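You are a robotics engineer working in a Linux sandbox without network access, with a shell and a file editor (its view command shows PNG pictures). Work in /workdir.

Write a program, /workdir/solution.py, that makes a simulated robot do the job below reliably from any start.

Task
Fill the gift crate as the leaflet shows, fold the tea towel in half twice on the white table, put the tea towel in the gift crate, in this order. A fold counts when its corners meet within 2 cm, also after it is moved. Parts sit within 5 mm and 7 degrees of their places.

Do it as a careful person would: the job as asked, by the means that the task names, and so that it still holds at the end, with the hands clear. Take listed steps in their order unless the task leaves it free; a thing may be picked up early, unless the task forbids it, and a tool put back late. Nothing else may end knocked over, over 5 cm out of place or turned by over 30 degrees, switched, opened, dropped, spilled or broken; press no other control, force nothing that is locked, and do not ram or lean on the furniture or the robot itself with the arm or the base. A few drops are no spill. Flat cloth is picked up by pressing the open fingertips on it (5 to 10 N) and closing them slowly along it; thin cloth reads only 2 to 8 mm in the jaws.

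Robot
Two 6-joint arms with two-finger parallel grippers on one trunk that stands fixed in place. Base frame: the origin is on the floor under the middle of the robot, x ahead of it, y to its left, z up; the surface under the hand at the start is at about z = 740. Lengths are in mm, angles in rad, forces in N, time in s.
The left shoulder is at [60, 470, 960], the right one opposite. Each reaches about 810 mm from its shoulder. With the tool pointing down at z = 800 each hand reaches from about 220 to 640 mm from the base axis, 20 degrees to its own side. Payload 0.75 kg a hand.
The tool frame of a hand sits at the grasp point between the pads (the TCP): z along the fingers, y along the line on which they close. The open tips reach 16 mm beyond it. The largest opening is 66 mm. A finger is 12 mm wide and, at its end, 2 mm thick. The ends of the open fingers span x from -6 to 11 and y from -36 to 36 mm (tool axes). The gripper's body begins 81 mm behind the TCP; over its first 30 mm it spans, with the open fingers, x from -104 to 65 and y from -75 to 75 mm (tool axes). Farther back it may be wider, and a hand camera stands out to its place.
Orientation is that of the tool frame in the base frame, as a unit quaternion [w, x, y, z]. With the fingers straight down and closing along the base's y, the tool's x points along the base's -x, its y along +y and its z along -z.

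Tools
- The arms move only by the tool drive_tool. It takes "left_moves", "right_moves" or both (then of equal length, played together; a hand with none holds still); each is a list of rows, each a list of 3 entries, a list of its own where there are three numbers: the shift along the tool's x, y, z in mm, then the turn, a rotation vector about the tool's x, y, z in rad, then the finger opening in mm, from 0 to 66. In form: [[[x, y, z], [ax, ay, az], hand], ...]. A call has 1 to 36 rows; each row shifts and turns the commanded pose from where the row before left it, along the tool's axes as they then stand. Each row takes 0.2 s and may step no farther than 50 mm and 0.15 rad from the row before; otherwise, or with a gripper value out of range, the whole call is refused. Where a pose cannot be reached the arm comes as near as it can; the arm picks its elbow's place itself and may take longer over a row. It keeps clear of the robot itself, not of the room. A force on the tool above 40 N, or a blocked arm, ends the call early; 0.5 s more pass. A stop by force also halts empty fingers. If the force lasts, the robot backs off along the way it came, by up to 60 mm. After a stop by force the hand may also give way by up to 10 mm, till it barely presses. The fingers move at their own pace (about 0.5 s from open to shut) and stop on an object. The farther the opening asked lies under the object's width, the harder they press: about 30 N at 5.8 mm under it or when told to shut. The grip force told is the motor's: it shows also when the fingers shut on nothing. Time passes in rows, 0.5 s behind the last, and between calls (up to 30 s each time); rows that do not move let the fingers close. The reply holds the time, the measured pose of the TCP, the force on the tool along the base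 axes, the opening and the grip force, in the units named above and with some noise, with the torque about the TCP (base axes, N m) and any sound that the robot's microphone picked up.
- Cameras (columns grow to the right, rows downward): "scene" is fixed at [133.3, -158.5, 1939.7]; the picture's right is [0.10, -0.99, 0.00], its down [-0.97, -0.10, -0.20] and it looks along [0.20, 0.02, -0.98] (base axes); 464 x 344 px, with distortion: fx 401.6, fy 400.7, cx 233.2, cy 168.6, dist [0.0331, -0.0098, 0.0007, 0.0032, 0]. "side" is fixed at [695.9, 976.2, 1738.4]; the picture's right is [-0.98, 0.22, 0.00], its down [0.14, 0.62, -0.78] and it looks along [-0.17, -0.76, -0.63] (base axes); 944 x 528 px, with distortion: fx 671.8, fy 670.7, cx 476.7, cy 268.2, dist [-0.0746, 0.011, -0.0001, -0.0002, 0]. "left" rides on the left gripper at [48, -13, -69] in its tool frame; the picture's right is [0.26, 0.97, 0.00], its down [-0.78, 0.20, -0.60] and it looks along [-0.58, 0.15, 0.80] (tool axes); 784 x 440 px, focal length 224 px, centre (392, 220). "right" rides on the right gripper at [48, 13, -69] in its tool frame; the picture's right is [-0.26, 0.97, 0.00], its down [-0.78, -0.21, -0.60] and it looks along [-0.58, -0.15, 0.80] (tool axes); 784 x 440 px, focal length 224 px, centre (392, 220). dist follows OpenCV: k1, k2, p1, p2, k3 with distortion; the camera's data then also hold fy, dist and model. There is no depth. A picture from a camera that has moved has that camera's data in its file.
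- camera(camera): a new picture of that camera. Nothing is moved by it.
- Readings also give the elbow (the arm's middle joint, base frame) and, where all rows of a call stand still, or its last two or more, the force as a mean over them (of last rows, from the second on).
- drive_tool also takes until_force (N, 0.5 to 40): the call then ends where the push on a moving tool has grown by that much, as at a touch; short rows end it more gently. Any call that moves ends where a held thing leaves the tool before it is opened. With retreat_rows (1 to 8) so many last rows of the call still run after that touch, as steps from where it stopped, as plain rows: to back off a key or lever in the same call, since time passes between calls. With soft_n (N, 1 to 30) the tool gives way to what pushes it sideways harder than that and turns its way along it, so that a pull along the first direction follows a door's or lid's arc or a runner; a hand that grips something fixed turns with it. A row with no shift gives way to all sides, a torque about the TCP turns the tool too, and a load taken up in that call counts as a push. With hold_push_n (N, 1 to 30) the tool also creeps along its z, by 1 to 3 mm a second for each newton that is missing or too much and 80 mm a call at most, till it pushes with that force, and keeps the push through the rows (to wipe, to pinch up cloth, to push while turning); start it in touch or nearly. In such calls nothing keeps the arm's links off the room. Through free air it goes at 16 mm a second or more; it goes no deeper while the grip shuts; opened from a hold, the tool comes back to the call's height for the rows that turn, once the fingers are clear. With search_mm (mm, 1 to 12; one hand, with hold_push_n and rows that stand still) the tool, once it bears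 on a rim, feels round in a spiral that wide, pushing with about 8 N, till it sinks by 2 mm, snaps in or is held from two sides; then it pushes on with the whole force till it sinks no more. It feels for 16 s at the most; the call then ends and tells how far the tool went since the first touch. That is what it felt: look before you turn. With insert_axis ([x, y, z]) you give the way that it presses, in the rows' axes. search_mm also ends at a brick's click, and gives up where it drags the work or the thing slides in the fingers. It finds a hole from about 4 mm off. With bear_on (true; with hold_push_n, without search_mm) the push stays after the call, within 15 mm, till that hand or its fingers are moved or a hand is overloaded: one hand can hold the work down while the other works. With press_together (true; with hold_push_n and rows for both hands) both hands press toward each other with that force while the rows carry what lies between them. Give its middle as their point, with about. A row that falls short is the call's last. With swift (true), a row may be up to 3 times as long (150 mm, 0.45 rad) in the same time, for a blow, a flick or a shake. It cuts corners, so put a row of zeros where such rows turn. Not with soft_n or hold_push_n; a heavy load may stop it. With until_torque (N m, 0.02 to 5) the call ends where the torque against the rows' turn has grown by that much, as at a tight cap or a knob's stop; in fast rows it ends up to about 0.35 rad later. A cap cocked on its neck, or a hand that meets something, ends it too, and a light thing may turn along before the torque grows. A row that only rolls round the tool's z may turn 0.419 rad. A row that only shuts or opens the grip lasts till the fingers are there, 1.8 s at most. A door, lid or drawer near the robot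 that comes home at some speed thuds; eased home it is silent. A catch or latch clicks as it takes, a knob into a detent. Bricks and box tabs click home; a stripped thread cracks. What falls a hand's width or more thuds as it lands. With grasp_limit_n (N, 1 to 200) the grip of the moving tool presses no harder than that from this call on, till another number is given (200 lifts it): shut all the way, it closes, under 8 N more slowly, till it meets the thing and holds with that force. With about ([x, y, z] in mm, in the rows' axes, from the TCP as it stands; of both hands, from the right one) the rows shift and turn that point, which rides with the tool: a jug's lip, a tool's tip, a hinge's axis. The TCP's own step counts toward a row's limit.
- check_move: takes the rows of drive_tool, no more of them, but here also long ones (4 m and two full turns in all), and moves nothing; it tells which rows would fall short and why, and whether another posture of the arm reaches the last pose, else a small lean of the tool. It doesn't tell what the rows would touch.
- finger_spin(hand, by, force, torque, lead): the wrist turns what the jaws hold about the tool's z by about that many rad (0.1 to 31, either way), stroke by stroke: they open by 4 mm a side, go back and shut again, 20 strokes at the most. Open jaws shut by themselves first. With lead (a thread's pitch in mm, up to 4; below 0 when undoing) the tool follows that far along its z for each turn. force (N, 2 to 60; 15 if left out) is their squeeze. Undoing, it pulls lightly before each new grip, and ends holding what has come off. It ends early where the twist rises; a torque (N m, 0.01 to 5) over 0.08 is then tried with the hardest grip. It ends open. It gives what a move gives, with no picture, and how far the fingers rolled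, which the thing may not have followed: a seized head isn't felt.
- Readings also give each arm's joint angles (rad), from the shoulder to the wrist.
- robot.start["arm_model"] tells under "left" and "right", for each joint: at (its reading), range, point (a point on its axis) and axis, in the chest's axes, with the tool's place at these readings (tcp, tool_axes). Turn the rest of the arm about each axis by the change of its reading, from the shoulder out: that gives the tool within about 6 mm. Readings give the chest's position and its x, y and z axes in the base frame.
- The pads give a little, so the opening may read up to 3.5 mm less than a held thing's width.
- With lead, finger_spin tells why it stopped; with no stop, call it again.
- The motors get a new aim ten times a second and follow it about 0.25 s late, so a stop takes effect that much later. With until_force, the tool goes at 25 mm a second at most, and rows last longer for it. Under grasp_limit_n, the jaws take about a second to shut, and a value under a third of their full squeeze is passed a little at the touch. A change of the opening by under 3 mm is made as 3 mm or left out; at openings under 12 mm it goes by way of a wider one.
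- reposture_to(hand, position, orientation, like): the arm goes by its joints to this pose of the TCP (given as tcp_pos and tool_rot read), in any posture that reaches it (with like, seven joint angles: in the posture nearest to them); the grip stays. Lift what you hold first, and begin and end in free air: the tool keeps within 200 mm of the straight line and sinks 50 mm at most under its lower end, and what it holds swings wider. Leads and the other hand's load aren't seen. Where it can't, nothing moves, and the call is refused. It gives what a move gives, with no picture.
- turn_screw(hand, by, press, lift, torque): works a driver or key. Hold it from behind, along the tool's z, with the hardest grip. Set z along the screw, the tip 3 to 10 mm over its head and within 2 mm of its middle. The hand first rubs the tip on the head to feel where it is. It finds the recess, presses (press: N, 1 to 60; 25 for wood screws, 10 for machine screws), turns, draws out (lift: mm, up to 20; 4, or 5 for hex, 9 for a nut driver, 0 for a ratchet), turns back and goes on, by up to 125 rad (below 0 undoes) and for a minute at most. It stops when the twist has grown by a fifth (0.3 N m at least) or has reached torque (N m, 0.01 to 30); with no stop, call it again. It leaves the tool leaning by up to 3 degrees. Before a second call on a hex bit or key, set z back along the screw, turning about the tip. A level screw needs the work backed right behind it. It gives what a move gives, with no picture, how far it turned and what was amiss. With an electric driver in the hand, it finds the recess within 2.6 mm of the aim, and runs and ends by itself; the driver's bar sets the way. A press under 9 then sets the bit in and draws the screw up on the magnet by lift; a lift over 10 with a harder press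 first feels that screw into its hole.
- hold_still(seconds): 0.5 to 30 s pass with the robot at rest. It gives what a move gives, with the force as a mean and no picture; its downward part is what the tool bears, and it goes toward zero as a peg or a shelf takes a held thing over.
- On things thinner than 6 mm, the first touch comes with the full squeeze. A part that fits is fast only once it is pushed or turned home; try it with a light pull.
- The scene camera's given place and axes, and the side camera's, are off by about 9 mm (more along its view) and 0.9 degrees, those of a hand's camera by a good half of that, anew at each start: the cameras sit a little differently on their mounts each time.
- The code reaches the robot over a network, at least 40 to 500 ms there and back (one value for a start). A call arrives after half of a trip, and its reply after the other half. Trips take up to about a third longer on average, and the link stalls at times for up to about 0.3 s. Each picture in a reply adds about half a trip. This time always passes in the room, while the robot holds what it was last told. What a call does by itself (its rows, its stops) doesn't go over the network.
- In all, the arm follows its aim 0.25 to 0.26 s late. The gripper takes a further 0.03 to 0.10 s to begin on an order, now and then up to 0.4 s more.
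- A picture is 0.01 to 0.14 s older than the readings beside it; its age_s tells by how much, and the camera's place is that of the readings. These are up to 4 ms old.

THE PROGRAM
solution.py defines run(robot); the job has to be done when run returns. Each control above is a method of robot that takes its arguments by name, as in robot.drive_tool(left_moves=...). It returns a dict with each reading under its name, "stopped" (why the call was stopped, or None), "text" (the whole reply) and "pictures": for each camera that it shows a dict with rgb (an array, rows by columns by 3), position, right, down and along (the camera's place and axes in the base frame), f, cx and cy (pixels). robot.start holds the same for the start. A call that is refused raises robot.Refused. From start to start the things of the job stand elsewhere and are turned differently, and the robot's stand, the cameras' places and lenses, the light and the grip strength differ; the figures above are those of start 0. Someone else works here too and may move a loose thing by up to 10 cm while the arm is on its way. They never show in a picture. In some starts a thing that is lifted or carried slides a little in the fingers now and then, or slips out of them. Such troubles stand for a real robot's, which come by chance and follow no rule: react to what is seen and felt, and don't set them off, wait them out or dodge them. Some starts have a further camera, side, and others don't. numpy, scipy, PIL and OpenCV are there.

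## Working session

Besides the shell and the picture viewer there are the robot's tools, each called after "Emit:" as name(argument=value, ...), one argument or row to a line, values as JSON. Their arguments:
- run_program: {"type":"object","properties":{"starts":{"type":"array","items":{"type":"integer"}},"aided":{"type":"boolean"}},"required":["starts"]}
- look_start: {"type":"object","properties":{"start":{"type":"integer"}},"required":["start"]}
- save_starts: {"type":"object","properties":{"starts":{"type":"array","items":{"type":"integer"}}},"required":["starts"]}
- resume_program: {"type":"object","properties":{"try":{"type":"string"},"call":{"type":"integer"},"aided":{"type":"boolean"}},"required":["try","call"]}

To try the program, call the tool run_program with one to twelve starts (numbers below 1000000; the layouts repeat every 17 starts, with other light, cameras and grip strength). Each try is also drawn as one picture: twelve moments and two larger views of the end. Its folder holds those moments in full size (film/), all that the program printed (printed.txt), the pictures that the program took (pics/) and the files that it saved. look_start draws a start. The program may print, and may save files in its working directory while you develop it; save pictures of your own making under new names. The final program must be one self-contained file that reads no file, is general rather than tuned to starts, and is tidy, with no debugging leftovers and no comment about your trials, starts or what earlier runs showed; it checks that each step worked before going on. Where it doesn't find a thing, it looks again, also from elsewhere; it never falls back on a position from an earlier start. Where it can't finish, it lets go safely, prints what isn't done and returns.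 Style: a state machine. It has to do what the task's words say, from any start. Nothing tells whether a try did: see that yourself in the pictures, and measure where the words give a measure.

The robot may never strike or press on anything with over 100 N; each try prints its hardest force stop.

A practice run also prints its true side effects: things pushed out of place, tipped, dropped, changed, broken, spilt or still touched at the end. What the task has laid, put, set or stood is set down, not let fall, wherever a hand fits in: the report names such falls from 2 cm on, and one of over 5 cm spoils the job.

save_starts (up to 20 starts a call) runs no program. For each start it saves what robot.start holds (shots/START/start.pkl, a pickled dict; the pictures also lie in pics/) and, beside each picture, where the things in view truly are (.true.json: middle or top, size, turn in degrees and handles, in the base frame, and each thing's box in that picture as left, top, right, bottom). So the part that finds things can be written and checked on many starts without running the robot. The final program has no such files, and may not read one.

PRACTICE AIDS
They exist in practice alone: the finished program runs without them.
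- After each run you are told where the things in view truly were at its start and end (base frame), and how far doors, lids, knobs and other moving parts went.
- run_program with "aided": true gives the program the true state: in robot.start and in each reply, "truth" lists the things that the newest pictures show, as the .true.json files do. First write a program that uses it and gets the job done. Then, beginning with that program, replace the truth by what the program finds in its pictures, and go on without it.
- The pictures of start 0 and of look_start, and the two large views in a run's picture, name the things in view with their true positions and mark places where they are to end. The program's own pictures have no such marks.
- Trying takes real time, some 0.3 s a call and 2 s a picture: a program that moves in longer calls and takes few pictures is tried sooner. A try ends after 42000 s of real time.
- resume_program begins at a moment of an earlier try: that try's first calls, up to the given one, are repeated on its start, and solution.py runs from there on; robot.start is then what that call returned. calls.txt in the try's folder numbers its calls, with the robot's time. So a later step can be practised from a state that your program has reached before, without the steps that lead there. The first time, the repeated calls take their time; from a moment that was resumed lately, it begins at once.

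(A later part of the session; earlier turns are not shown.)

```bash
cd /workdir && cat src/i_towel.py
```

```text
# --------------------------------------------------------------------------
# The tea towel. It is lifted by its corners so that its own weight straightens it.
# --------------------------------------------------------------------------

TOWEL_WIDTH, TOWEL_LENGTH = 300.0, 420.0
DIAGONAL = math.hypot(TOWEL_WIDTH, TOWEL_LENGTH)
NIP = vec(8, 0, 16.5)  # where the fingertips hold cloth, in the tool frame
AJAR = 36.0  # the usual opening before a pinch
CLOTH = 1.1  # the least opening that cloth gives

Corner = collections.namedtuple("Corner", "tip inward blunt", defaults=[0.0])
# The fingers meet at `point`. One of them may stand there from the start, while the other begins
# in the direction `away` from it, and `drop` lower: on the bare table, to push several layers up.
Pinch = collections.namedtuple("Pinch", "point yaws opening away drop thickest", defaults=[vec(0, 0, 0), 0.0, OPEN])
# Pinches of the left and the right hand, given along the two edges of a corner.
FLAT_PINCHES = Pinch(vec(21, 45, 0), [0], AJAR, -EY), Pinch(vec(45, 21, 0), [math.pi / 2], AJAR, -EX)
DOUBLE_PINCHES = Pinch(vec(28, 40, 0), [0], 52, -EY, 1.6, 5.5), Pinch(vec(40, 30, 0), [math.pi / 2], 52, -EX, 1.6, 6.5)
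FOURFOLD_BITE = 48.0


def tips(arm):
    return apply(arm.pose, NIP)


def tips_at(point, R):
    return pose(point - R @ NIP, R)


def opened(T, pinch, opening):
    """The pose of a hand at an opening, if its fingers meet at T."""
    away, point = np.sign(T[:3, 1] @ pinch.away) * T[:3, 1], apply(T, NIP)
    roll = rot(pinch.drop / max(opening, 18) * np.cross(UP, away))
    return tips_at(point + roll @ away * max(opening, 4) / 2, roll @ T[:3, :3])


def slanted(T, away):
    """The pose from which a corner that dangles from the fingers comes down on T pointing `away`."""
    return tips_at(apply(T, NIP) + 7 * away + 8 * UP, rot(0.5 * np.cross(away, UP)) @ T[:3, :3])


def push(arm, T, force, slide):
    """How far beyond T to send a soft arm, so that it presses straight down while it slides.

    It is softer the farther it reaches, and digs in when it slides outward.
    """
    back = at_height(arm.shoulder - T[:3, 3], 0)
    depth = force * (norm(back) / 480) ** 2 * (1 + 0.5 * unit(back) @ slide / max(norm(slide), 1))
    return max(depth, 3) * (0.57 * unit(back) - UP)


def mirrored(pinch):
    """The same pinch of a corner that lies the other side up."""
    return pinch._replace(point=pinch.point[[1, 0, 2]], yaws=np.subtract(math.pi / 2, pinch.yaws), away=pinch.away[[1, 0, 2]])


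def at_corner(corner, pinch):
    yaw = heading(corner.inward) - math.pi / 4
    return pinch._replace(point=apply(level(corner.tip, yaw), pinch.point), yaws=np.add(pinch.yaws, yaw),
                          away=rot(yaw * UP) @ pinch.away)


def crossing(lines):
    """The point nearest to some lines, each given by two points, and how far the farthest passes from it."""
    across = [np.eye(3) - np.outer(unit(b - a), unit(b - a)) for a, b in lines]
    point = np.linalg.lstsq(sum(across), sum(M @ a for M, (a, _) in zip(across, lines)), rcond=None)[0]
    return point, max(norm(M @ (point - a)) for M, (a, _) in zip(across, lines))


def corner_of(points, outward):
    """The corner of a patch that lies farthest in a direction: the tightest right angle around it."""
    tip = points[(points @ outward).argmax()]
    close = points[np.linalg.norm(points - tip, axis=1) < 60] - tip
    wedges = []
    for angle in heading(-close.mean(0)) + np.linspace(-0.5, 0.5, 41):
        normals = np.array([toward(angle - math.pi / 4), toward(angle + math.pi / 4)])
        apex = (close @ normals.T).max(0) @ normals
        wedges.append((norm(apex) + 5 * norm(toward(angle) + unit(close.mean(0))), apex, -toward(angle)))
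    _, apex, inward = cheapest(wedges)
    return Corner(at_height(tip + apex * min(1, 6 / (norm(apex) + 1e-6)), TABLE), inward, norm(apex))


def squared(left, right):
    """The two corners of an edge, each pointing as that edge demands."""
    along = unit(left.tip - right.tip)
    across = np.cross(along, UP) * np.sign(left.inward[0] + right.inward[0])
    return [corner._replace(inward=unit(across - side * along)) for corner, side in ((left, 1), (right, -1))]


def edge(middle, width, facing=1):
    """The left and right corner of an edge that faces the robot, or with `facing` -1 away from it."""
    return [Corner(middle + side * width / 2 * EY, unit((facing, -side, 0))) for side in (1, -1)]


def lie_flat(corners):
    """Whether the corners of a short edge are sharp and as far apart as they should be."""
    return abs(norm(corners[0].tip - corners[1].tip) - TOWEL_WIDTH) < 22 and max(corner.blunt for corner in corners) < 19


def glide(paths, goals, step):
    """Extend paths in step with each other: the fingertips go straight while the wrists turn evenly."""
    rows = math.ceil(max(norm(gap(path.end, goals[path.arm]) * (1, 1, 1, 150, 150, 150)) for path in paths) / step + 0.01)
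    return [path.glide(goals[path.arm], NIP, rows) for path in paths]


class Hands:
    """The two hands as they deal with cloth."""

    def __init__(self, bench):
        self.bench = bench
        self.left, self.right = bench.arms
        self.yaws = {}  # for each hand that holds the towel, how it is turned

    def obstacles(self):
        return [(ROOM, pose(-20 * UP)), (STAND, pose())] + self.bench.things()

    def hold_poses(self, arm, point, yaw, before, steady=None):
        """(cost, pose) for the ways to hold the fingertips at a point, if need be with a `steady` lean."""
        way = heading(point - arm.shoulder)
        for lean, to, turn in itertools.product(np.arange(0, 1.45, 0.12), (way, way - 0.5, way + 0.5, yaw), (0, -0.4, 0.4)):
            T = tips_at(point, downward(yaw + turn, lean, to))
            tilt = abs(lean - 0.35) if steady is None else 8 * norm(T[:3, 2] - downward(yaw, steady)[:, 2])
            yield arm.strain(T) + tilt + 5 * abs(turn) + 2 * norm(gap(before, T)[3:]), T

    def pinch_poses(self, arm, pinch):
        """(cost, pose) for the ways to have the fingertips meet on the table, best at one of the pinch's yaws."""
        layers = max(pinch.drop, 0)
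        for yaw, turn, lean in itertools.product(pinch.yaws, np.arange(-3, 4) * 0.2, np.arange(-0.36, 1, 0.12)):
            T = tips_at(pinch.point + (2 + layers / 2 + max(3 * lean, -9 * lean)) * UP, downward(yaw + turn, lean))
            above = shifted(opened(T, pinch, pinch.opening), 50 * UP)
            yield arm.strain(T) + arm.strain(above) / 3 + abs(lean - 0.4) + (layers + 3 * (lean < 0.1)) * abs(lean - 0.12) + 8 * turn ** 2, T

    def choose(self, offers, before=None, opening=AJAR):
        """One pose from each arm's offers: the cheapest that keep clear of the room and of the other hand.

        The hands also keep clear of each other on their way from the poses `before`.
        """
        shape = hand(opening)
        obstacles = self.obstacles() + [(shape, shifted(arm.pose, -sink * UP))
                                        for arm in self.bench.arms if arm not in offers for sink in (0, 30, 60)]
        ranked = [sorted((option for option in offer if option[0] < math.inf), key=lambda option: option[0])
                  for offer in offers.values()]
        clear = [itertools.islice((option for option in options if clearance(shape, option[1], obstacles, 13) > 12), 40)
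                 for options in ranked]

        def apart(poses, share=0.0):
            first, *others = [nudged(T, share * gap(T, earlier)) for T, earlier in zip(poses, before or poses)]
            return clearance(shape, first, [(shape, T) for T in others])
        for choice in sorted(itertools.product(*clear), key=lambda choice: sum(cost for cost, _ in choice)):
            poses = [T for _, T in choice]
            if apart(poses) > 24 and min(apart(poses, 0.35), apart(poses, 0.65)) > 12:
                return dict(zip(offers, poses))
        raise Trouble("the hands cannot get there")

    def play(self, *paths):
        """Cloth that shifts in the fingers may stop a call, so go on for as long as they still feel it."""
        for _ in range(8):
            stopped = self.bench.run(*paths)
            if any(arm.width < CLOTH for arm in self.yaws):
                raise Trouble("it has left the fingers")
            if not stopped:
                return
            if "left the tool" not in stopped:
                break
        raise Trouble(stopped)

    def draw(self, *stops, step=28.0, rest=0, steady=None):
        """Take the hands that hold the towel through stops, each a point for every such hand, the left first."""
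        paths = [Path(arm) for arm in self.bench.arms if arm in self.yaws]
        for points in stops:
            begins = [apply(path.end, NIP) for path in paths]
            turns = [wrap(self.yaws[path.arm] + path.arm.outward * 0.7) - wrap(tool_yaw(path.end) + path.arm.outward * 0.7)
                     for path in paths]
            legs = math.ceil(max(*map(norm, np.subtract(points, begins) / 150), *map(abs, turns)) + 0.01)
            for left in np.linspace(1, 0, legs + 1)[1:]:
                offers = {path.arm: self.hold_poses(path.arm, point + left * (begin - point),
                                                    self.yaws[path.arm] - left * turn, path.end, steady)
                          for path, point, begin, turn in zip(paths, points, begins, turns)}
                glide(paths, self.choose(offers, [path.end for path in paths]), step)
        self.play(*(path.wait(rest) for path in paths))
        dbg('  drew', [path.arm.width for path in paths], *[tips(path.arm).round() for path in paths], '|', *own())  # DEV

    def aim(self, pinches):
        """For each arm, the pose at which its fingers meet in a pinch."""
        goals = self.choose({arm: self.pinch_poses(arm, pinch) for arm, pinch in pinches.items()})
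        dbg('  aim', *[(arm.side, apply(T, NIP).round(), round(tool_yaw(T) / DEG), round(math.acos(-T[2, 2]) / DEG)) for arm, T in goals.items()])  # DEV
        return goals

    def hover(self, poses, height=20.0, step=16.0):
        self.play(*glide([Path(arm) for arm in poses], {arm: shifted(T, height * UP) for arm, T in poses.items()}, step))

    def pressing(self, steps, force, approaches=None):
        """Come close to the cloth. Gives paths that press the fingertips on it and go through (pose, opening) steps."""
        self.hover({arm: stops[0][0] for arm, stops in steps.items()} | (approaches or {}))
        self.bench.settle(*steps, tries=1)
        paths = []
        for arm, stops in steps.items():
            poses = [T for T, _ in stops]
            pushes = [push(arm, T, force, slide) for T, slide in zip(poses, np.gradient([apply(T, NIP) for T in poses], axis=0))]
            paths.append(Path(arm).line(poses[0], 5).by(pushes[0], 5))
            for i, (T, opening) in enumerate(stops[1:], 1):
                paths[-1].open(opening).add(shifted(T, pushes[i] - i / len(stops) * UP))
        return paths

    def pinch(self, pinches, force=9.0):
        """Pinch the cloth up. The hands that catch it are noted in `yaws`."""
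        goals = self.aim(pinches)
        steps = {arm: [(opened(goals[arm], pinch, opening), opening) for opening in (*np.arange(pinch.opening, 13, -4), 0)]
                 for arm, pinch in pinches.items()}
        for arm, ((T, opening), *_) in reversed(steps.items()):
            self.bench.go(arm, shifted(T, 55 * UP), opening)
        paths = self.pressing(steps, force)
        with contextlib.suppress(Trouble):  # thick cloth may push back too hard
            self.play(*paths)
        dbg('  pressed', *[(arm.width, arm.grasp, (tips(arm) - apply(T, NIP)).round(), round(arm.force[2])) for arm, T in goals.items()], *own())  # DEV
        # Fingers that the table has held back shut fully only on a new order.
        self.play(*(Path(arm).open(0).line(T, 10).open(4).wait(1).open(0).wait(1) for arm, T in goals.items()))
        for roll in (0.3, -0.3, 0.45):  # a crease that stands across the jaws props them open until it is tipped over
            propped = {arm: T for arm, T in goals.items() if arm.width > pinches[arm].thickest}
            if propped: [self.bench.look(arm) for arm in propped]; dbg('  propped', roll, [arm.width for arm in goals])  # DEV
            self.play(*(Path(arm).open(arm.width + 10).wait(1).line(tips_at(apply(T, NIP) + UP, T[:3, :3] @ rot(roll * EX)), 20)
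                        .open(0).wait(1).line(T, 20) for arm, T in propped.items()))
        self.play(*(Path(arm).by(30 * UP, 10) for arm in goals))
        self.yaws.update({arm: tool_yaw(T) for arm, T in goals.items() if arm.width > CLOTH})
        [self.bench.look(arm) for arm in goals]; dbg('  lifted', [arm.width for arm in goals], *own())  # DEV

    def unpinch(self, pinches, dangling=False):
        """Set the cloth down and open the fingers: the inner one holds it, the outer one brushes the pinch flat."""
        goals = {arm: shifted(T, UP) for arm, T in self.aim(pinches).items()}
        approaches = {arm: slanted(T, pinches[arm].away) for arm, T in goals.items() if dangling}
        paths = self.pressing({arm: [(opened(goals[arm], pinch._replace(drop=-1), opening), opening)
                                     for opening in (0, *np.arange(14, pinch.opening + 4, 5))]
                               for arm, pinch in pinches.items()}, 3.0,
                              {arm: T for arm, T in approaches.items() if arm.strain(shifted(T, 20 * UP)) < math.inf})
        self.yaws = {}
        self.play(*paths)
        [self.bench.look(arm) for arm in goals]; dbg('  opened', *[g6(gap(arm.goal, arm.pose)) for arm in goals], *own(), gaps())  # DEV
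        self.play(*(Path(arm).by(24 * UP, 8).by(-50 * arm.goal[:3, 2], 25) for arm in goals))
        [self.bench.look(arm) for arm in goals]  # DEV

    def release(self, *arms):
        self.yaws = {arm: yaw for arm, yaw in self.yaws.items() if arm not in arms}
        away = {arm: unit(UP - 2 * arm.goal[:3, 2]) for arm in arms}
        self.play(*(Path(arm).open(AJAR).wait(1).by(24 * away[arm], 8).by(45 * away[arm], 25) for arm in arms))

    def pat(self, walks):
        """Chase the slack out of the cloth: each hand presses its shut fingertips on some points in turn."""
        paths = []
        for arm, points in walks.items():
            poses = [tips_at(point + 4 * UP, arm.goal[:3, :3]) for point in points]
            paths.append(Path(arm).open(0).wait(2).line(pose(at_height(poses[0][:3, 3], arm.goal[2, 3]), arm.goal[:3, :3]), rows=4))
            paths[-1].line(shifted(poses[0], 10 * UP), rows=4)
            for T in poses:
                paths[-1].add(shifted(T, 10 * UP)).add(shifted(T, push(arm, T, 4, 0 * UP))).wait(1).add(shifted(T, 12 * UP))
        self.play(*(path.by(45 * UP, 15) for path in paths))
        [self.bench.look(arm) for arm in walks]; dbg('  patted', *[arm.width for arm in walks], *own(), stack())  # DEV

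    def shove(self, places, spots):
        """Slide the flat towel through some places, with each hand's fingertips pressed on a spot of it."""
< truncated lines 261-473 >
...t), self.abreast(far, y, height), step=22)
        for _ in range(3):
            view = self.bench.look()
            lack = self.site[0] - np.percentile(self.patch(view)[:, 0], 0.2)
            dbg('  laid', far, height, lack)  # DEV
            if lack < 20 or height > hanging - 70:
                break
            height += min(lack, 45)
            self.draw(self.abreast(far, y, height), step=15)
        return view

    def find_end(self, view):
        """Find the corners of the end that trails over the table. Tells whether they lie flat."""
        x = np.percentile(self.patch(view)[:, 0], 3)
        seen = [self.corner_in(view, corner) for corner in edge(vec(x, *self.site[1:]), TOWEL_WIDTH)]
        (left, left_clear), (right, right_clear) = seen
        if left_clear and not right_clear:
            right = Corner(left.tip + TOWEL_WIDTH * toward(heading(left.inward) - math.pi / 4), EX)
        elif right_clear and not left_clear:
            left = Corner(right.tip + TOWEL_WIDTH * toward(heading(right.inward) + math.pi / 4), EX)
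        self.corners = squared(left, right)
        return lie_flat(self.corners)

    def take_edge(self):
        """Held along its diagonal, the towel trails its other two corners over the table. Pinch the right one."""
        y = self.span / 2 - 130
        points = self.patch(self.lay(y, TOWEL_WIDTH * TOWEL_LENGTH / DIAGONAL))
        inward = unit((1, 0.4, 0))
        peak = Corner(points[(points @ inward).argmin()], inward)
        self.draw([vec(tips(self.left)[0], self.site[1] + 175, TABLE + 45), tips(self.right)])
        self.release(self.left)
        for extra in (0, 6, 12):
            peak = self.find_corner(self.left, Corner(peak.tip, inward), 60)
            yaws = heading(peak.inward) + vec(-135, -45, 45, 135) * DEG
            self.pinch({self.left: Pinch(peak.tip + (33 + extra) * peak.inward, yaws, 34 + extra)})
            if self.left in self.yaws:
                break
        else:
            raise Trouble("the fingers do not catch it")
        self.yaws = {self.left: max(-1.6, self.yaws[self.left] - 0.8), self.right: 0.9}
        self.draw([at_height(tips(arm), TABLE + 200) for arm in self.bench.arms], self.abreast(100, 0, TOWEL_LENGTH - 10, 205))
        self.span = self.stretch(TOWEL_WIDTH - 30) - 10
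        return State.SPREAD if self.span > TOWEL_WIDTH - 85 else self.hang_again()

    def hang_again(self):
        """The towel is twisted or held by a long edge: let it hang from the left hand's corner alone."""
        self.hangs += 1
        if self.hangs > 3:
            raise Trouble("it does not lie flat")
        self.draw(self.abreast(80, 0, TOWEL_LENGTH - 20), step=35)
        self.swaps, self.flips, self.pinches = 0, 0, {}
        return self.pass_to(self.left, 80, 0, 330)

    def pass_to(self, keeper, x, y, height):
        """Raise the hand that keeps the towel, and let the other one go."""
        other, slope = self.bench.other(keeper), self.span / 2.2 * unit((0, 1, keeper.outward))
        self.draw([self.site + (x, y, height) + side * slope for side in (1, -1)], step=35)
        self.release(other)
        self.bench.withdraw(other, vec(0, 120 * other.outward, 40), 40)
        return State.TAKE_DIAGONAL

    def spread(self):
        """Lay the towel's lower end down. Unless all four corners are fit for the fold, take it by that end next."""
        if self.find_end(self.lay(0, TOWEL_LENGTH - 45)) and self.pinches:
            return State.FIRST_FOLD
        left, right = (corner.tip for corner in self.corners)
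        self.flips += 1
        if self.flips > 3 or abs(norm(left - right) - TOWEL_WIDTH + 30) > 70 or (left + right)[0] / 2 > self.site[0] + 120:
            return self.hang_again()
        far = self.farthest(240, 0)
        self.draw(self.abreast(far, 0, 70), self.abreast(far - 35, 0, 22))
        self.release(*self.bench.arms)
        return State.TAKE_END

    def take_corners(self, corners, pinches):
        """Pinch the two corners of an edge, with a wider bite where that fails, and note how they are held."""
        for extra in (0, 3, 6):
            todo = {}
            for arm, corner, pinch in zip(self.bench.arms, corners, pinches):
                if arm not in self.yaws:
                    self.pinches[arm] = pinch._replace(point=pinch.point + extra * (vec(1, 1, 0) - pinch.away), opening=pinch.opening + extra)
                    todo[arm] = at_corner(self.find_corner(arm, corner, 60) if extra else corner, self.pinches[arm])
            self.pinch(todo)
            for arm in todo.keys() & self.yaws.keys():
                self.pinches[arm] = self.pinches[arm]._replace(yaws=self.pinches[arm].yaws + (self.yaws[arm] - todo[arm].yaws))
            if len(self.yaws) == 2:
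                self.span = norm(tips(self.left) - tips(self.right))
                return
        raise Trouble("the fingers do not catch it")

    def meeting(self, corners, short=0.0):
        """The pinches that put the held corners on these, or `short` of them."""
        shift = short * unit(corners[0].inward + corners[1].inward)
        return {arm: at_corner(corner._replace(tip=corner.tip + shift), self.pinches[arm])
                for arm, corner in zip(self.bench.arms, corners)}

    def take_end(self):
        corners = squared(*map(self.find_corner, self.bench.arms, self.corners))
        self.take_corners(corners, FLAT_PINCHES)
        if not lie_flat(corners):
            self.pinches = {}
        self.draw(self.abreast(90, 0, 250), self.abreast(80, 0, TOWEL_LENGTH), step=32)
        return State.SPREAD

    def follow_corners(self):
        """Look with both hands at the corners that lie under them. Gives how far the left one has moved."""
        before = self.corners
        seen = [self.corner_in(self.bench.look(arm), corner, 22) for arm, corner in zip(self.bench.arms, before)]
        self.corners = squared(*(close if clear else rough for (close, clear), rough in zip(seen, before)))
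        return self.corners[0].tip - before[0].tip

    def check_fold(self, size):
        bench = self.bench
        bench.park()
        sides = sorted(cv2.minAreaRect(self.patch(bench.look())[:, :2].astype(np.float32))[1])
        dbg('FOLDED', np.round(sides), *own(), stack()); portrait(self, size[0] < 200)  # DEV
        if abs(np.subtract(sides, size) - 5).max() > 28:
            raise Trouble("the fold is not even")

    def over(self, short, height):
        """Where the hands are on their way to the corners that lie."""
        return [pinch.point + height * UP for pinch in self.meeting(self.corners, short).values()]

    def first_fold(self):
        behind = (tips(self.left) - self.over(0, 0)[0])[0]
        self.draw(self.over(min(behind, 165), 125), self.over(60, 55), step=18)
        self.hover(self.aim(self.meeting(self.corners, 18)), 32)
        self.follow_corners()
        # The cloth gathers between the hands. Some of that is of use on the right, where the second fold evens it out.
        left, right = self.corners
        pinches = self.meeting([left._replace(tip=left.tip + 9 * unit(left.tip - right.tip)), right], -2)
        self.unpinch(pinches, dangling=True)
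        dbg('F1 unpinched', stack())  # DEV
        self.pat({arm: [pinch.point + along * pinch.away for along in (5, 15, 25, 35)] for arm, pinch in pinches.items()})
        self.check_fold((TOWEL_LENGTH / 2, TOWEL_WIDTH))
        return State.TURN_TOWEL

    def placed(self, depth):
        """The pose of the towel's middle, with x pointing from its corners to the last fold."""
        left, right = self.corners
        ahead = unit(left.inward + right.inward)
        return level((left.tip + right.tip + depth * ahead) / 2, heading(ahead))

    def find_edge(self, middle, width, facing):
        return squared(*(self.find_corner(arm, corner, 70) for arm, corner in zip(self.bench.arms, edge(middle, width, facing))))

    def turn_towel(self):
        """Give the folded towel a quarter turn on the table, and take it by its near end."""
        pivot, middle = self.site + 130 * EX, vec(max(self.site[0] - 5, 278) + TOWEL_WIDTH / 2, *self.site[1:])
        places = [self.placed(TOWEL_LENGTH / 2), level(pivot, -0.4), level(pivot, -1.1)]
        for _ in range(3):
            self.shove([*places, level(middle, -1.5)], [vec(-70, 90, 4), vec(70, -90, 4)])
            self.corners = self.find_edge(middle - TOWEL_WIDTH / 2 * EX, TOWEL_LENGTH / 2, 1)
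            places = [self.placed(TOWEL_WIDTH) @ level((0, 0, 0), -math.pi / 2)]
            if min(corner.tip[0] for corner in self.corners) > 255 and abs(heading(places[0][:3, 1])) < 0.25:
                break
        self.take_corners(self.corners, DOUBLE_PINCHES)
        return State.SECOND_FOLD

    def far_corners(self):
        view = self.bench.look()
        middle = vec(np.percentile(self.patch(view)[:, 0], 99), (tips(self.left) + tips(self.right))[1] / 2, TABLE)
        return squared(*(self.corner_in(view, corner, 50)[0] for corner in edge(middle, TOWEL_LENGTH / 2, -1)))

    def second_fold(self):
        """Draw the towel nearer, which shows how much of it the fingers have taken in, and fold it away from the robot."""
        self.draw(self.over(-30, 30), step=12, steady=0.4)
        dbg('F2 low', [round(norm((c.tip - tips(a))[:2])) for a, c in zip(self.bench.arms, self.far_corners())], stack())  # DEV
        self.draw(self.over(-75, 110), step=14, steady=0.4)
        self.corners = self.far_corners()
        for arm, corner in zip(self.bench.arms, self.corners):
            pinch = mirrored(self.pinches[arm])
            bite = np.clip(252 - norm((corner.tip - tips(arm))[:2]), 22, 55)
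            self.pinches[arm] = pinch._replace(point=pinch.point - (bite + pinch.point @ pinch.away) * pinch.away)
            dbg('F2 bite', bite)  # DEV
        self.draw(self.over(110, 105), self.over(48, 58), step=14, steady=0.4)
        self.hover(self.aim(self.meeting(self.corners, 18)), 32)
        self.follow_corners()
        for _ in range(3):  # the lower half may slide ahead as the upper one comes down
            pinches = self.meeting(self.corners, -4)
            goals, ahead = self.aim(pinches), pinches[self.left].away
            self.hover(goals, 32)
            self.hover(goals, 6, 8)
            self.bench.settle(*goals, tries=1)
            slid = self.follow_corners() @ ahead
            dbg('F2 set', slid, *own(), stack())  # DEV
            if slid < 5:
                break
            self.hover(goals, 45)
        else:
            self.hover(goals, 6, 8)
        self.unroll(ahead)
        self.check_fold((TOWEL_WIDTH / 2, TOWEL_LENGTH / 2))
        return State.TAKE_FOLDED

    def unroll(self, ahead):
        """Let go of an edge that is rolled up in the fingers, push the roll over, and pat it flat."""
        arms, self.yaws = self.bench.arms, {}
        self.play(*(Path(arm).open(30).by(13 * ahead, 7).by(24 * ahead + 14 * UP, 9).by(55 * UP, 20) for arm in arms))
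        self.bench.look(self.left); dbg('F2 opened', stack())  # DEV
        for inward, walk in ((25, range(-75, -20, 10)), (12, range(-40, 0, 12))):
            self.pat({arm: [corner.tip + along * ahead + inward * corner.inward for along in walk] for arm, corner in zip(arms, self.corners)})

    def entry(self):
        """The way into the crate, and the towel's length along it if it is to fit."""
        crate = self.bench.crate
        turn = max(QUARTERS, key=lambda turn: -(crate @ turn)[1, 0])
        return (crate @ turn)[:3, 0], (TOWEL_LENGTH if abs(turn[0, 0]) > 0.5 else TOWEL_WIDTH) / 2

    def take_folded(self):
        """Take all four layers at the middle of the folded edge that is to go first."""
        bench, arm = self.bench, self.right
        bench.follow_crate()
        place, (_, length) = self.placed(TOWEL_WIDTH / 2), self.entry()
        self.leading, skew = (place[:3, 1], 0.3) if length > TOWEL_WIDTH / 2 else (place[:3, 0], 0)
        brink = place[:3, 3] + length / 2 * self.leading
        points = bench.towel_points(bench.peek(arm, brink, 200, lean=0.2), near(pose(brink), 60), 1.0, TABLE + 5) - brink
        beyond = points[abs(points @ np.cross(UP, self.leading)) < 25] @ self.leading
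        if len(beyond) < 300 or beyond.max() > 45:
            raise Trouble("it is not where it was")
        brink += np.percentile(beyond, 99) * self.leading
        dbg('  brink', brink.round(), np.percentile(beyond, 99))  # DEV
        away = rot(skew * UP) @ self.leading
        self.pinch({arm: Pinch(brink - FOURFOLD_BITE * self.leading, [heading(away) + math.pi / 2], 64, away, 3.0)})
        if not self.yaws:
            raise Trouble("the fingers do not catch it")
        return State.STOW

    def stow(self):
        """Tow the towel over the table and the crate's rim, so that its layers stay on each other."""
        bench, arm = self.bench, self.right
        way, length = self.entry()
        over_jars = way @ bench.crate[:3, 1] < -0.5
        middle = apply(bench.crate, (14 * over_jars, (Crate.SLOT - 3 - Crate.INNER) / 2, 0))
        height, bar = (Crate.RIM + 23 * over_jars + length / 6) * UP, 0.65 * (length - FOURFOLD_BITE)
        skew, lean = self.yaws[arm] - heading(self.leading), math.acos(-arm.goal[2, 2])

        # The towel follows the hand like a trailer, whose axle is to come in line before the crate.
        ends = [at_height(tips(arm), TABLE) - bar * self.leading, middle - 180 * way]
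        axle = CubicHermiteSpline([0, 1], ends, norm(ends[1] - ends[0]) * np.array([self.leading, way]))
        for share in (0.15, 0.4, 0.7, 1):
            ahead = unit(axle(share, 1))
            self.yaws[arm] = heading(ahead) + skew
            self.draw([axle(share) + bar * ahead + min(1, 0.6 + share) * height], step=14, steady=lean)
            bench.look(arm); dbg('TOW', stack())  # DEV
        end = middle + (length / 2 - FOURFOLD_BITE + 6) * way
        self.draw([end - 14 * way + height], step=12, steady=lean)
        bench.look(arm); dbg('IN', *apply(inv(bench.crate), own()).round(), stack())  # DEV
        self.unpinch({arm: Pinch(end + (Crate.FLOOR + 4) * UP, [self.yaws[arm]], 40, way)})
        dbg('STOWED', *apply(inv(bench.crate), own()).round(), stack()); portrait(self, True, True)  # DEV
        return State.INSPECT

    def rescue_towel(self):
        """Put down what the hands still hold, and begin anew."""
        self.yaws = {arm: yaw for arm, yaw in self.yaws.items() if arm.width > CLOTH}
        for arm in self.bench.arms:
            if arm not in self.yaws:
                self.release(arm)
                self.bench.move(self.bench.aside(arm))
        if self.yaws:
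            apart = 140 if len(self.yaws) > 1 else 1
            self.draw(*(self.abreast(x, -30, z, apart)[:len(self.yaws)] for x, z in ((170, 400), (150, 250), (40, 45))))
            self.release(*self.yaws)
        return State.LIFT_TOWEL
```

```bash
cd /workdir && sed -n 255,480p src/i_towel.py
```

```text
                paths[-1].add(shifted(T, 10 * UP)).add(shifted(T, push(arm, T, 4, 0 * UP))).wait(1).add(shifted(T, 12 * UP))
        self.play(*(path.by(45 * UP, 15) for path in paths))
        [self.bench.look(arm) for arm in walks]; dbg('  patted', *[arm.width for arm in walks], *own(), stack())  # DEV

    def shove(self, places, spots):
        """Slide the flat towel through some places, with each hand's fingertips pressed on a spot of it."""
        track = places[:1]
        for place in places[1:]:
            begin, way = track[-1], gap(track[-1], place)
            rows = math.ceil(norm(way * (1, 1, 1, 0, 0, 130)) / 11)
            track += [nudged(begin, way * (i + 1) / rows) for i in range(rows)]

        def touching(arm, place, spot, yaw):
            point = apply(place, spot)
            reach = at_height(point - arm.shoulder, 0)
            lean = (0.12 + 0.75 * ramp(norm(reach), 470, 730)) * unit(reach) - 0.3 * ramp(point[0], 310, 240) * EX
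            return tips_at(point, downward(heading(place[:3, 0]) + yaw, norm(lean), heading(lean)))

        def tours(arm, spot):
            for yaw in np.arange(16) * math.pi / 8:
                poses = [touching(arm, place, spot, yaw) for place in track]
                strain = max(map(arm.strain, poses))
                if strain < math.inf and all(clearance(hand(0), T, self.obstacles()) > 14 for T in poses):
                    yield strain, poses
        for (_, left), (_, right) in sorted(itertools.product(*map(tours, self.bench.arms, spots)),
                                            key=lambda pair: pair[0][0] + pair[1][0]):
            if all(clearance(hand(0), A, [(hand(0), B)]) > 24 for A, B in zip(left, right)):
                break
        else:
            raise Trouble("the hands cannot get there")
        steps = {self.left: [(T, 0) for T in left], self.right: [(T, 0) for T in right]}
        dbg('  shove', *[max(arm.strain(T) for T, _ in steps[arm]) for arm in steps], min(clearance(hand(0), A, [(hand(0), B)], 60) for (A, _), (B, _) in zip(*steps.values())))  # DEV
        for arm, stops in steps.items():
            self.bench.go(arm, shifted(stops[0][0], 55 * UP), 0)
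        self.play(*(path.line(steps[path.arm][-1][0], 10).by(50 * UP, 12) for path in self.pressing(steps, 4.0)))
        dbg('SHOVED', *own(), stack())  # DEV

    def stretch(self, most):
        """Move the hands apart until the cloth holds them back, or are `most` apart. Gives the length between them."""
        def apart(poses):
            return apply(poses[0], NIP) - apply(poses[1], NIP)
        lags = []
        while True:
            told = apart([arm.goal for arm in self.bench.arms])
            span = norm(apart([arm.pose for arm in self.bench.arms]))
            lags.append(norm(told) - span)
            if norm(told) > most - 5 or lags[-1] > min(lags) + 10:
                dbg('  stretch', span, np.round(lags), self.left.force, self.right.force, *own())  # DEV
                return span
            more = min(22, most - norm(told)) / 2
            self.play(*(Path(arm).by(arm.outward * more * unit(told)) for arm in self.bench.arms))

    def facing(self, arm, point, distance, aside, lean):
        """A pose with the fingertips some way before a point in the air, about `aside` from the arm's own way."""
        offers = []
        for turn, more in itertools.product((0, -0.2, 0.2, -0.4, 0.4), (0, -0.15, 0.15, -0.3, 0.3)):
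            way = heading(point - arm.shoulder) - arm.outward * aside + turn
            T = tips_at(point - distance * toward(way), downward(way, lean + more))
            offers.append((arm.strain(T) + 5 * abs(turn) + 5 * abs(more), T))
        return self.choose({arm: offers})[arm]

    def lowest_in(self, arm, guess):
        """The eye of a hand's camera, and the point beside a guess in whose line the towel's lowest corner hangs, or None."""
        view = self.bench.look(arm)
        rows, columns = np.nonzero(self.bench.towel_pixels(view))
        points = view.on_plane(np.c_[columns, rows], guess, at_height(guess - view.eye, 0))
        points = points[np.linalg.norm((points - guess)[:, :2], axis=1) < 150]
        if len(points) < 100:
            return None
        return view.eye, points[np.linalg.norm(points - points[points[:, 2].argmin()], axis=1) < 32].mean(0)

    def catch(self, holder, taker):
        """Take the lowest corner of the hanging towel, found from three sides. Tells whether that worked; None if it is too high."""
        bench, sights = self.bench, []
        point = at_height(tips(holder), TABLE + 170)
        for distance, rise, aside, lean in ((170, -20, 0, 0.8), (120, -50, -0.55, 0.8), (120, -50, 0.55, 0.8), (60, -8, 0.55, 1.2)):
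            bench.go(taker, self.facing(taker, point + rise * UP, distance, aside, lean), OPEN)
            sights.append(self.lowest_in(taker, point))
            if sights[-1] is None:
                return None if len(sights) == 1 else False
            point, miss = crossing(sights[-3:]) if len(sights) > 1 else (sights[0][1], 0)
            if norm((point - tips(holder))[:2]) > 150 or point[2] < TABLE + 60:
                return False
            if len(sights) == 1 and point[2] > TABLE + 260:
                return None
        dbg('  lowest', point.round(), miss, 'true', (min(own(), key=lambda c: c[2]) - point).round())  # DEV
        T = backed(tips_at(point, taker.goal[:3, :3]), -12)
        if miss > 15 or taker.strain(T) == math.inf:
            return False
        self.play(Path(taker).line(T, 15))
        bench.settle(taker, within=3, tries=1)
        self.play(Path(taker).open(0).wait(1))
        bench.look(taker); dbg('  caught', taker.width, *own())  # DEV
        if taker.width < CLOTH:
            self.play(Path(taker).open(OPEN).line(backed(T, 80), 30))
            return False
        self.yaws[taker] = tool_yaw(T)
        return True


class Folder(Hands):
    def __init__(self, bench):
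        super().__init__(bench)
        self.site = None  # the middle of the line on which the corners are to lie, along the table's near edge
        self.swaps = self.flips = self.hangs = 0  # how often it has changed hands, changed ends and been hung up again
        self.span = None  # the length of cloth between the hands
        self.corners = None  # the two near corners of the towel where it lies, the left first
        self.pinches = {}  # for each hand that has pinched a flat corner, how
        self.leading = None  # the way from the folded towel's middle to the edge that is held

    def abreast(self, x, y, height, apart=None):
        return [self.site + (x, y + side * (apart or self.span) / 2, height) for side in (1, -1)]

    def farthest(self, x, y):
        """How far, up to x, both hands can go beyond the site."""
        x = min(x, 580 - self.site[0])
        while max(norm((point - arm.shoulder)[:2]) for arm, point in zip(self.bench.arms, self.abreast(x, y, 0))) > 700:
            x -= 10
        return x

    def patch(self, view):
        points = self.bench.towel_points(view)
        if len(points) < 300:
            raise Trouble("the towel is not to be seen")
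        return points

    def corner_in(self, view, expected, reach=110.0):
        """The corner that a view shows near an expected one, and whether all around its tip is in sight."""
        points = self.bench.towel_points(view, near(pose(expected.tip), reach + 12), 1.0)
        if len(points) < 300:
            return expected, False
        found = corner_of(points, -expected.inward)
        around = found.tip + [6 * toward(angle) for angle in range(6)]
        clear = view.shows(around).all() and abs(found.tip - expected.tip).max() < reach
        blur = 1.3 * norm(found.tip - view.eye) / view.focal[0]
        found = found._replace(tip=found.tip + blur * found.inward)
        dbg('  corner', view.arm and view.arm.side, clear, found.tip[:2].round(), round(heading(found.inward) / DEG), round(found.blunt), 'true', (min(own(), key=lambda c: norm(c - found.tip)) - found.tip).round())  # DEV
        return found, clear

    def find_corner(self, arm, corner, reach=110.0):
        """Look closely for the corner that is expected to lie like this one."""
        seen = corner
        for distance in (200, 300, 220):
            view = self.bench.peek(arm, seen.tip, distance, lean=0.2)
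            seen, clear = self.corner_in(view, Corner(seen.tip, corner.inward), reach)
            if clear:
                return seen
        raise Trouble("a corner is not to be seen")

    def choose_site(self):
        """Choose where to fold. Gives how far the crate has to go to the right for that."""
        bench = self.bench
        x, crate = bench.edges[0] + 40, apply(bench.crate, CRATE.points)[:, 1].max()
        others = np.vstack([apply(bench.fixtures[model], model.points) for model in (HOLDER, BLOCK)])[:, :2]

        def cost(y):
            room = np.linalg.norm(others - (x + 130, y), axis=1).min()
            return abs(y) / 100 + 2 * ramp(room, 245, 195) ** 2 + 20 * ramp(room, 200, 100) + (crate > y - 215)
        y = min(range(-110, 90, 10), key=cost)
        self.site = vec(x, y, TABLE)
        dbg('site', self.site, np.linalg.norm(others - (x + 130, y), axis=1).min(), crate)  # DEV
        return crate - (y - 235) if crate > y - 215 else 0

    def lift_towel(self):
        """Take the heap by the part that sticks out most."""
        bench = self.bench
        bench.park()
        middle = self.patch(bench.look()).mean(0)
        arm = self.left if middle[1] > 0 else self.right
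        self.swaps, self.flips, self.hangs, self.pinches = 0, 0, 0, {}
        for attempt in range(4):
            points = self.patch(bench.peek(arm, middle - 30 * EX, 330, lean=0.05))
            middle = points.mean(0)
            room = at_floor(bench.free_space(bench.things()), points)
            end = points[np.argmax(np.linalg.norm(points - middle, axis=1) + 3 * np.minimum(room, 25)
                                   - 0.3 * np.linalg.norm(points - arm.shoulder, axis=1))]
            inward = unit(points[np.linalg.norm(points - end, axis=1) < 50].mean(0) - end)
            bench.heap = []
            self.pinch({arm: Pinch(at_height(end, TABLE) + (26 + 8 * attempt) * inward, range(6), 40 + 8 * attempt)}, 4 + 2 * attempt)
            if self.yaws:
                self.draw([at_height(middle, TABLE + 220)], step=35)
                return State.TAKE_DIAGONAL
        raise Trouble("the fingers do not catch it")

    def take_diagonal(self):
        """Let the towel hang from one hand and take its lowest corner with the other, until they hold a diagonal."""
        bench = self.bench
        (holder,) = self.yaws
        taker, x, y = bench.other(holder), 360 - self.site[0], 50 - self.site[1]
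        height, self.swaps = DIAGONAL + 80, self.swaps + 1
        for yaw in (1, 2.3, -0.3, 1.7, 0.4, 1) * (self.swaps < 6):
            self.yaws[holder] = -holder.outward * yaw
            self.draw([self.site + (x, y, height)], step=35, rest=3)
            caught = self.catch(holder, taker)
            if caught:
                break
            height = max(height - 130 * (caught is None), 330)
        else:
            raise Trouble("the fingers do not catch it")
        self.draw(self.abreast(x, y, 330, min(norm(tips(holder) - tips(taker)) - 25, DIAGONAL - 95)), step=35)
        self.span = self.stretch(DIAGONAL - 55) - 15
        if self.span > TOWEL_LENGTH - 30 and (taker is self.right or self.swaps > 1):
            return State.TAKE_EDGE
        return self.pass_to(taker, x, y, 280)

    def let_down(self, y, hanging):
        """Let the end of the towel down in front of the table."""
        gap_x = max(-110, 180 - self.site[0])
        for x, z, step, rest in ((0, 45, 32, 0), (gap_x, 40, 14, 4), (gap_x, -45, 20, 0)):
            left, right = self.abreast(x, y, hanging + z)
            left[0] = max(left[0], 180 + 90 * ramp(left[1], 300, 400))  # clear of its own shoulder
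            self.draw([left, right], step=step, rest=rest)

    def lay(self, y, hanging):
        """Draw the towel over the table's edge, so that its end trails flat. Gives a view from above."""
        far = self.farthest(0.8 * hanging, y)
        height = hanging * (math.sqrt(0.02 + 1.35 * (1 - far / hanging)) - 0.14)
        self.let_down(y, hanging)
        self.draw(self.abreast(20, y, height), self.abreast(far, y, height), step=22)
        for _ in range(3):
            view = self.bench.look()
            lack = self.site[0] - np.percentile(self.patch(view)[:, 0], 0.2)
            dbg('  laid', far, height, lack)  # DEV
            if lack < 20 or height > hanging - 70:
                break
            height += min(lack, 45)
```

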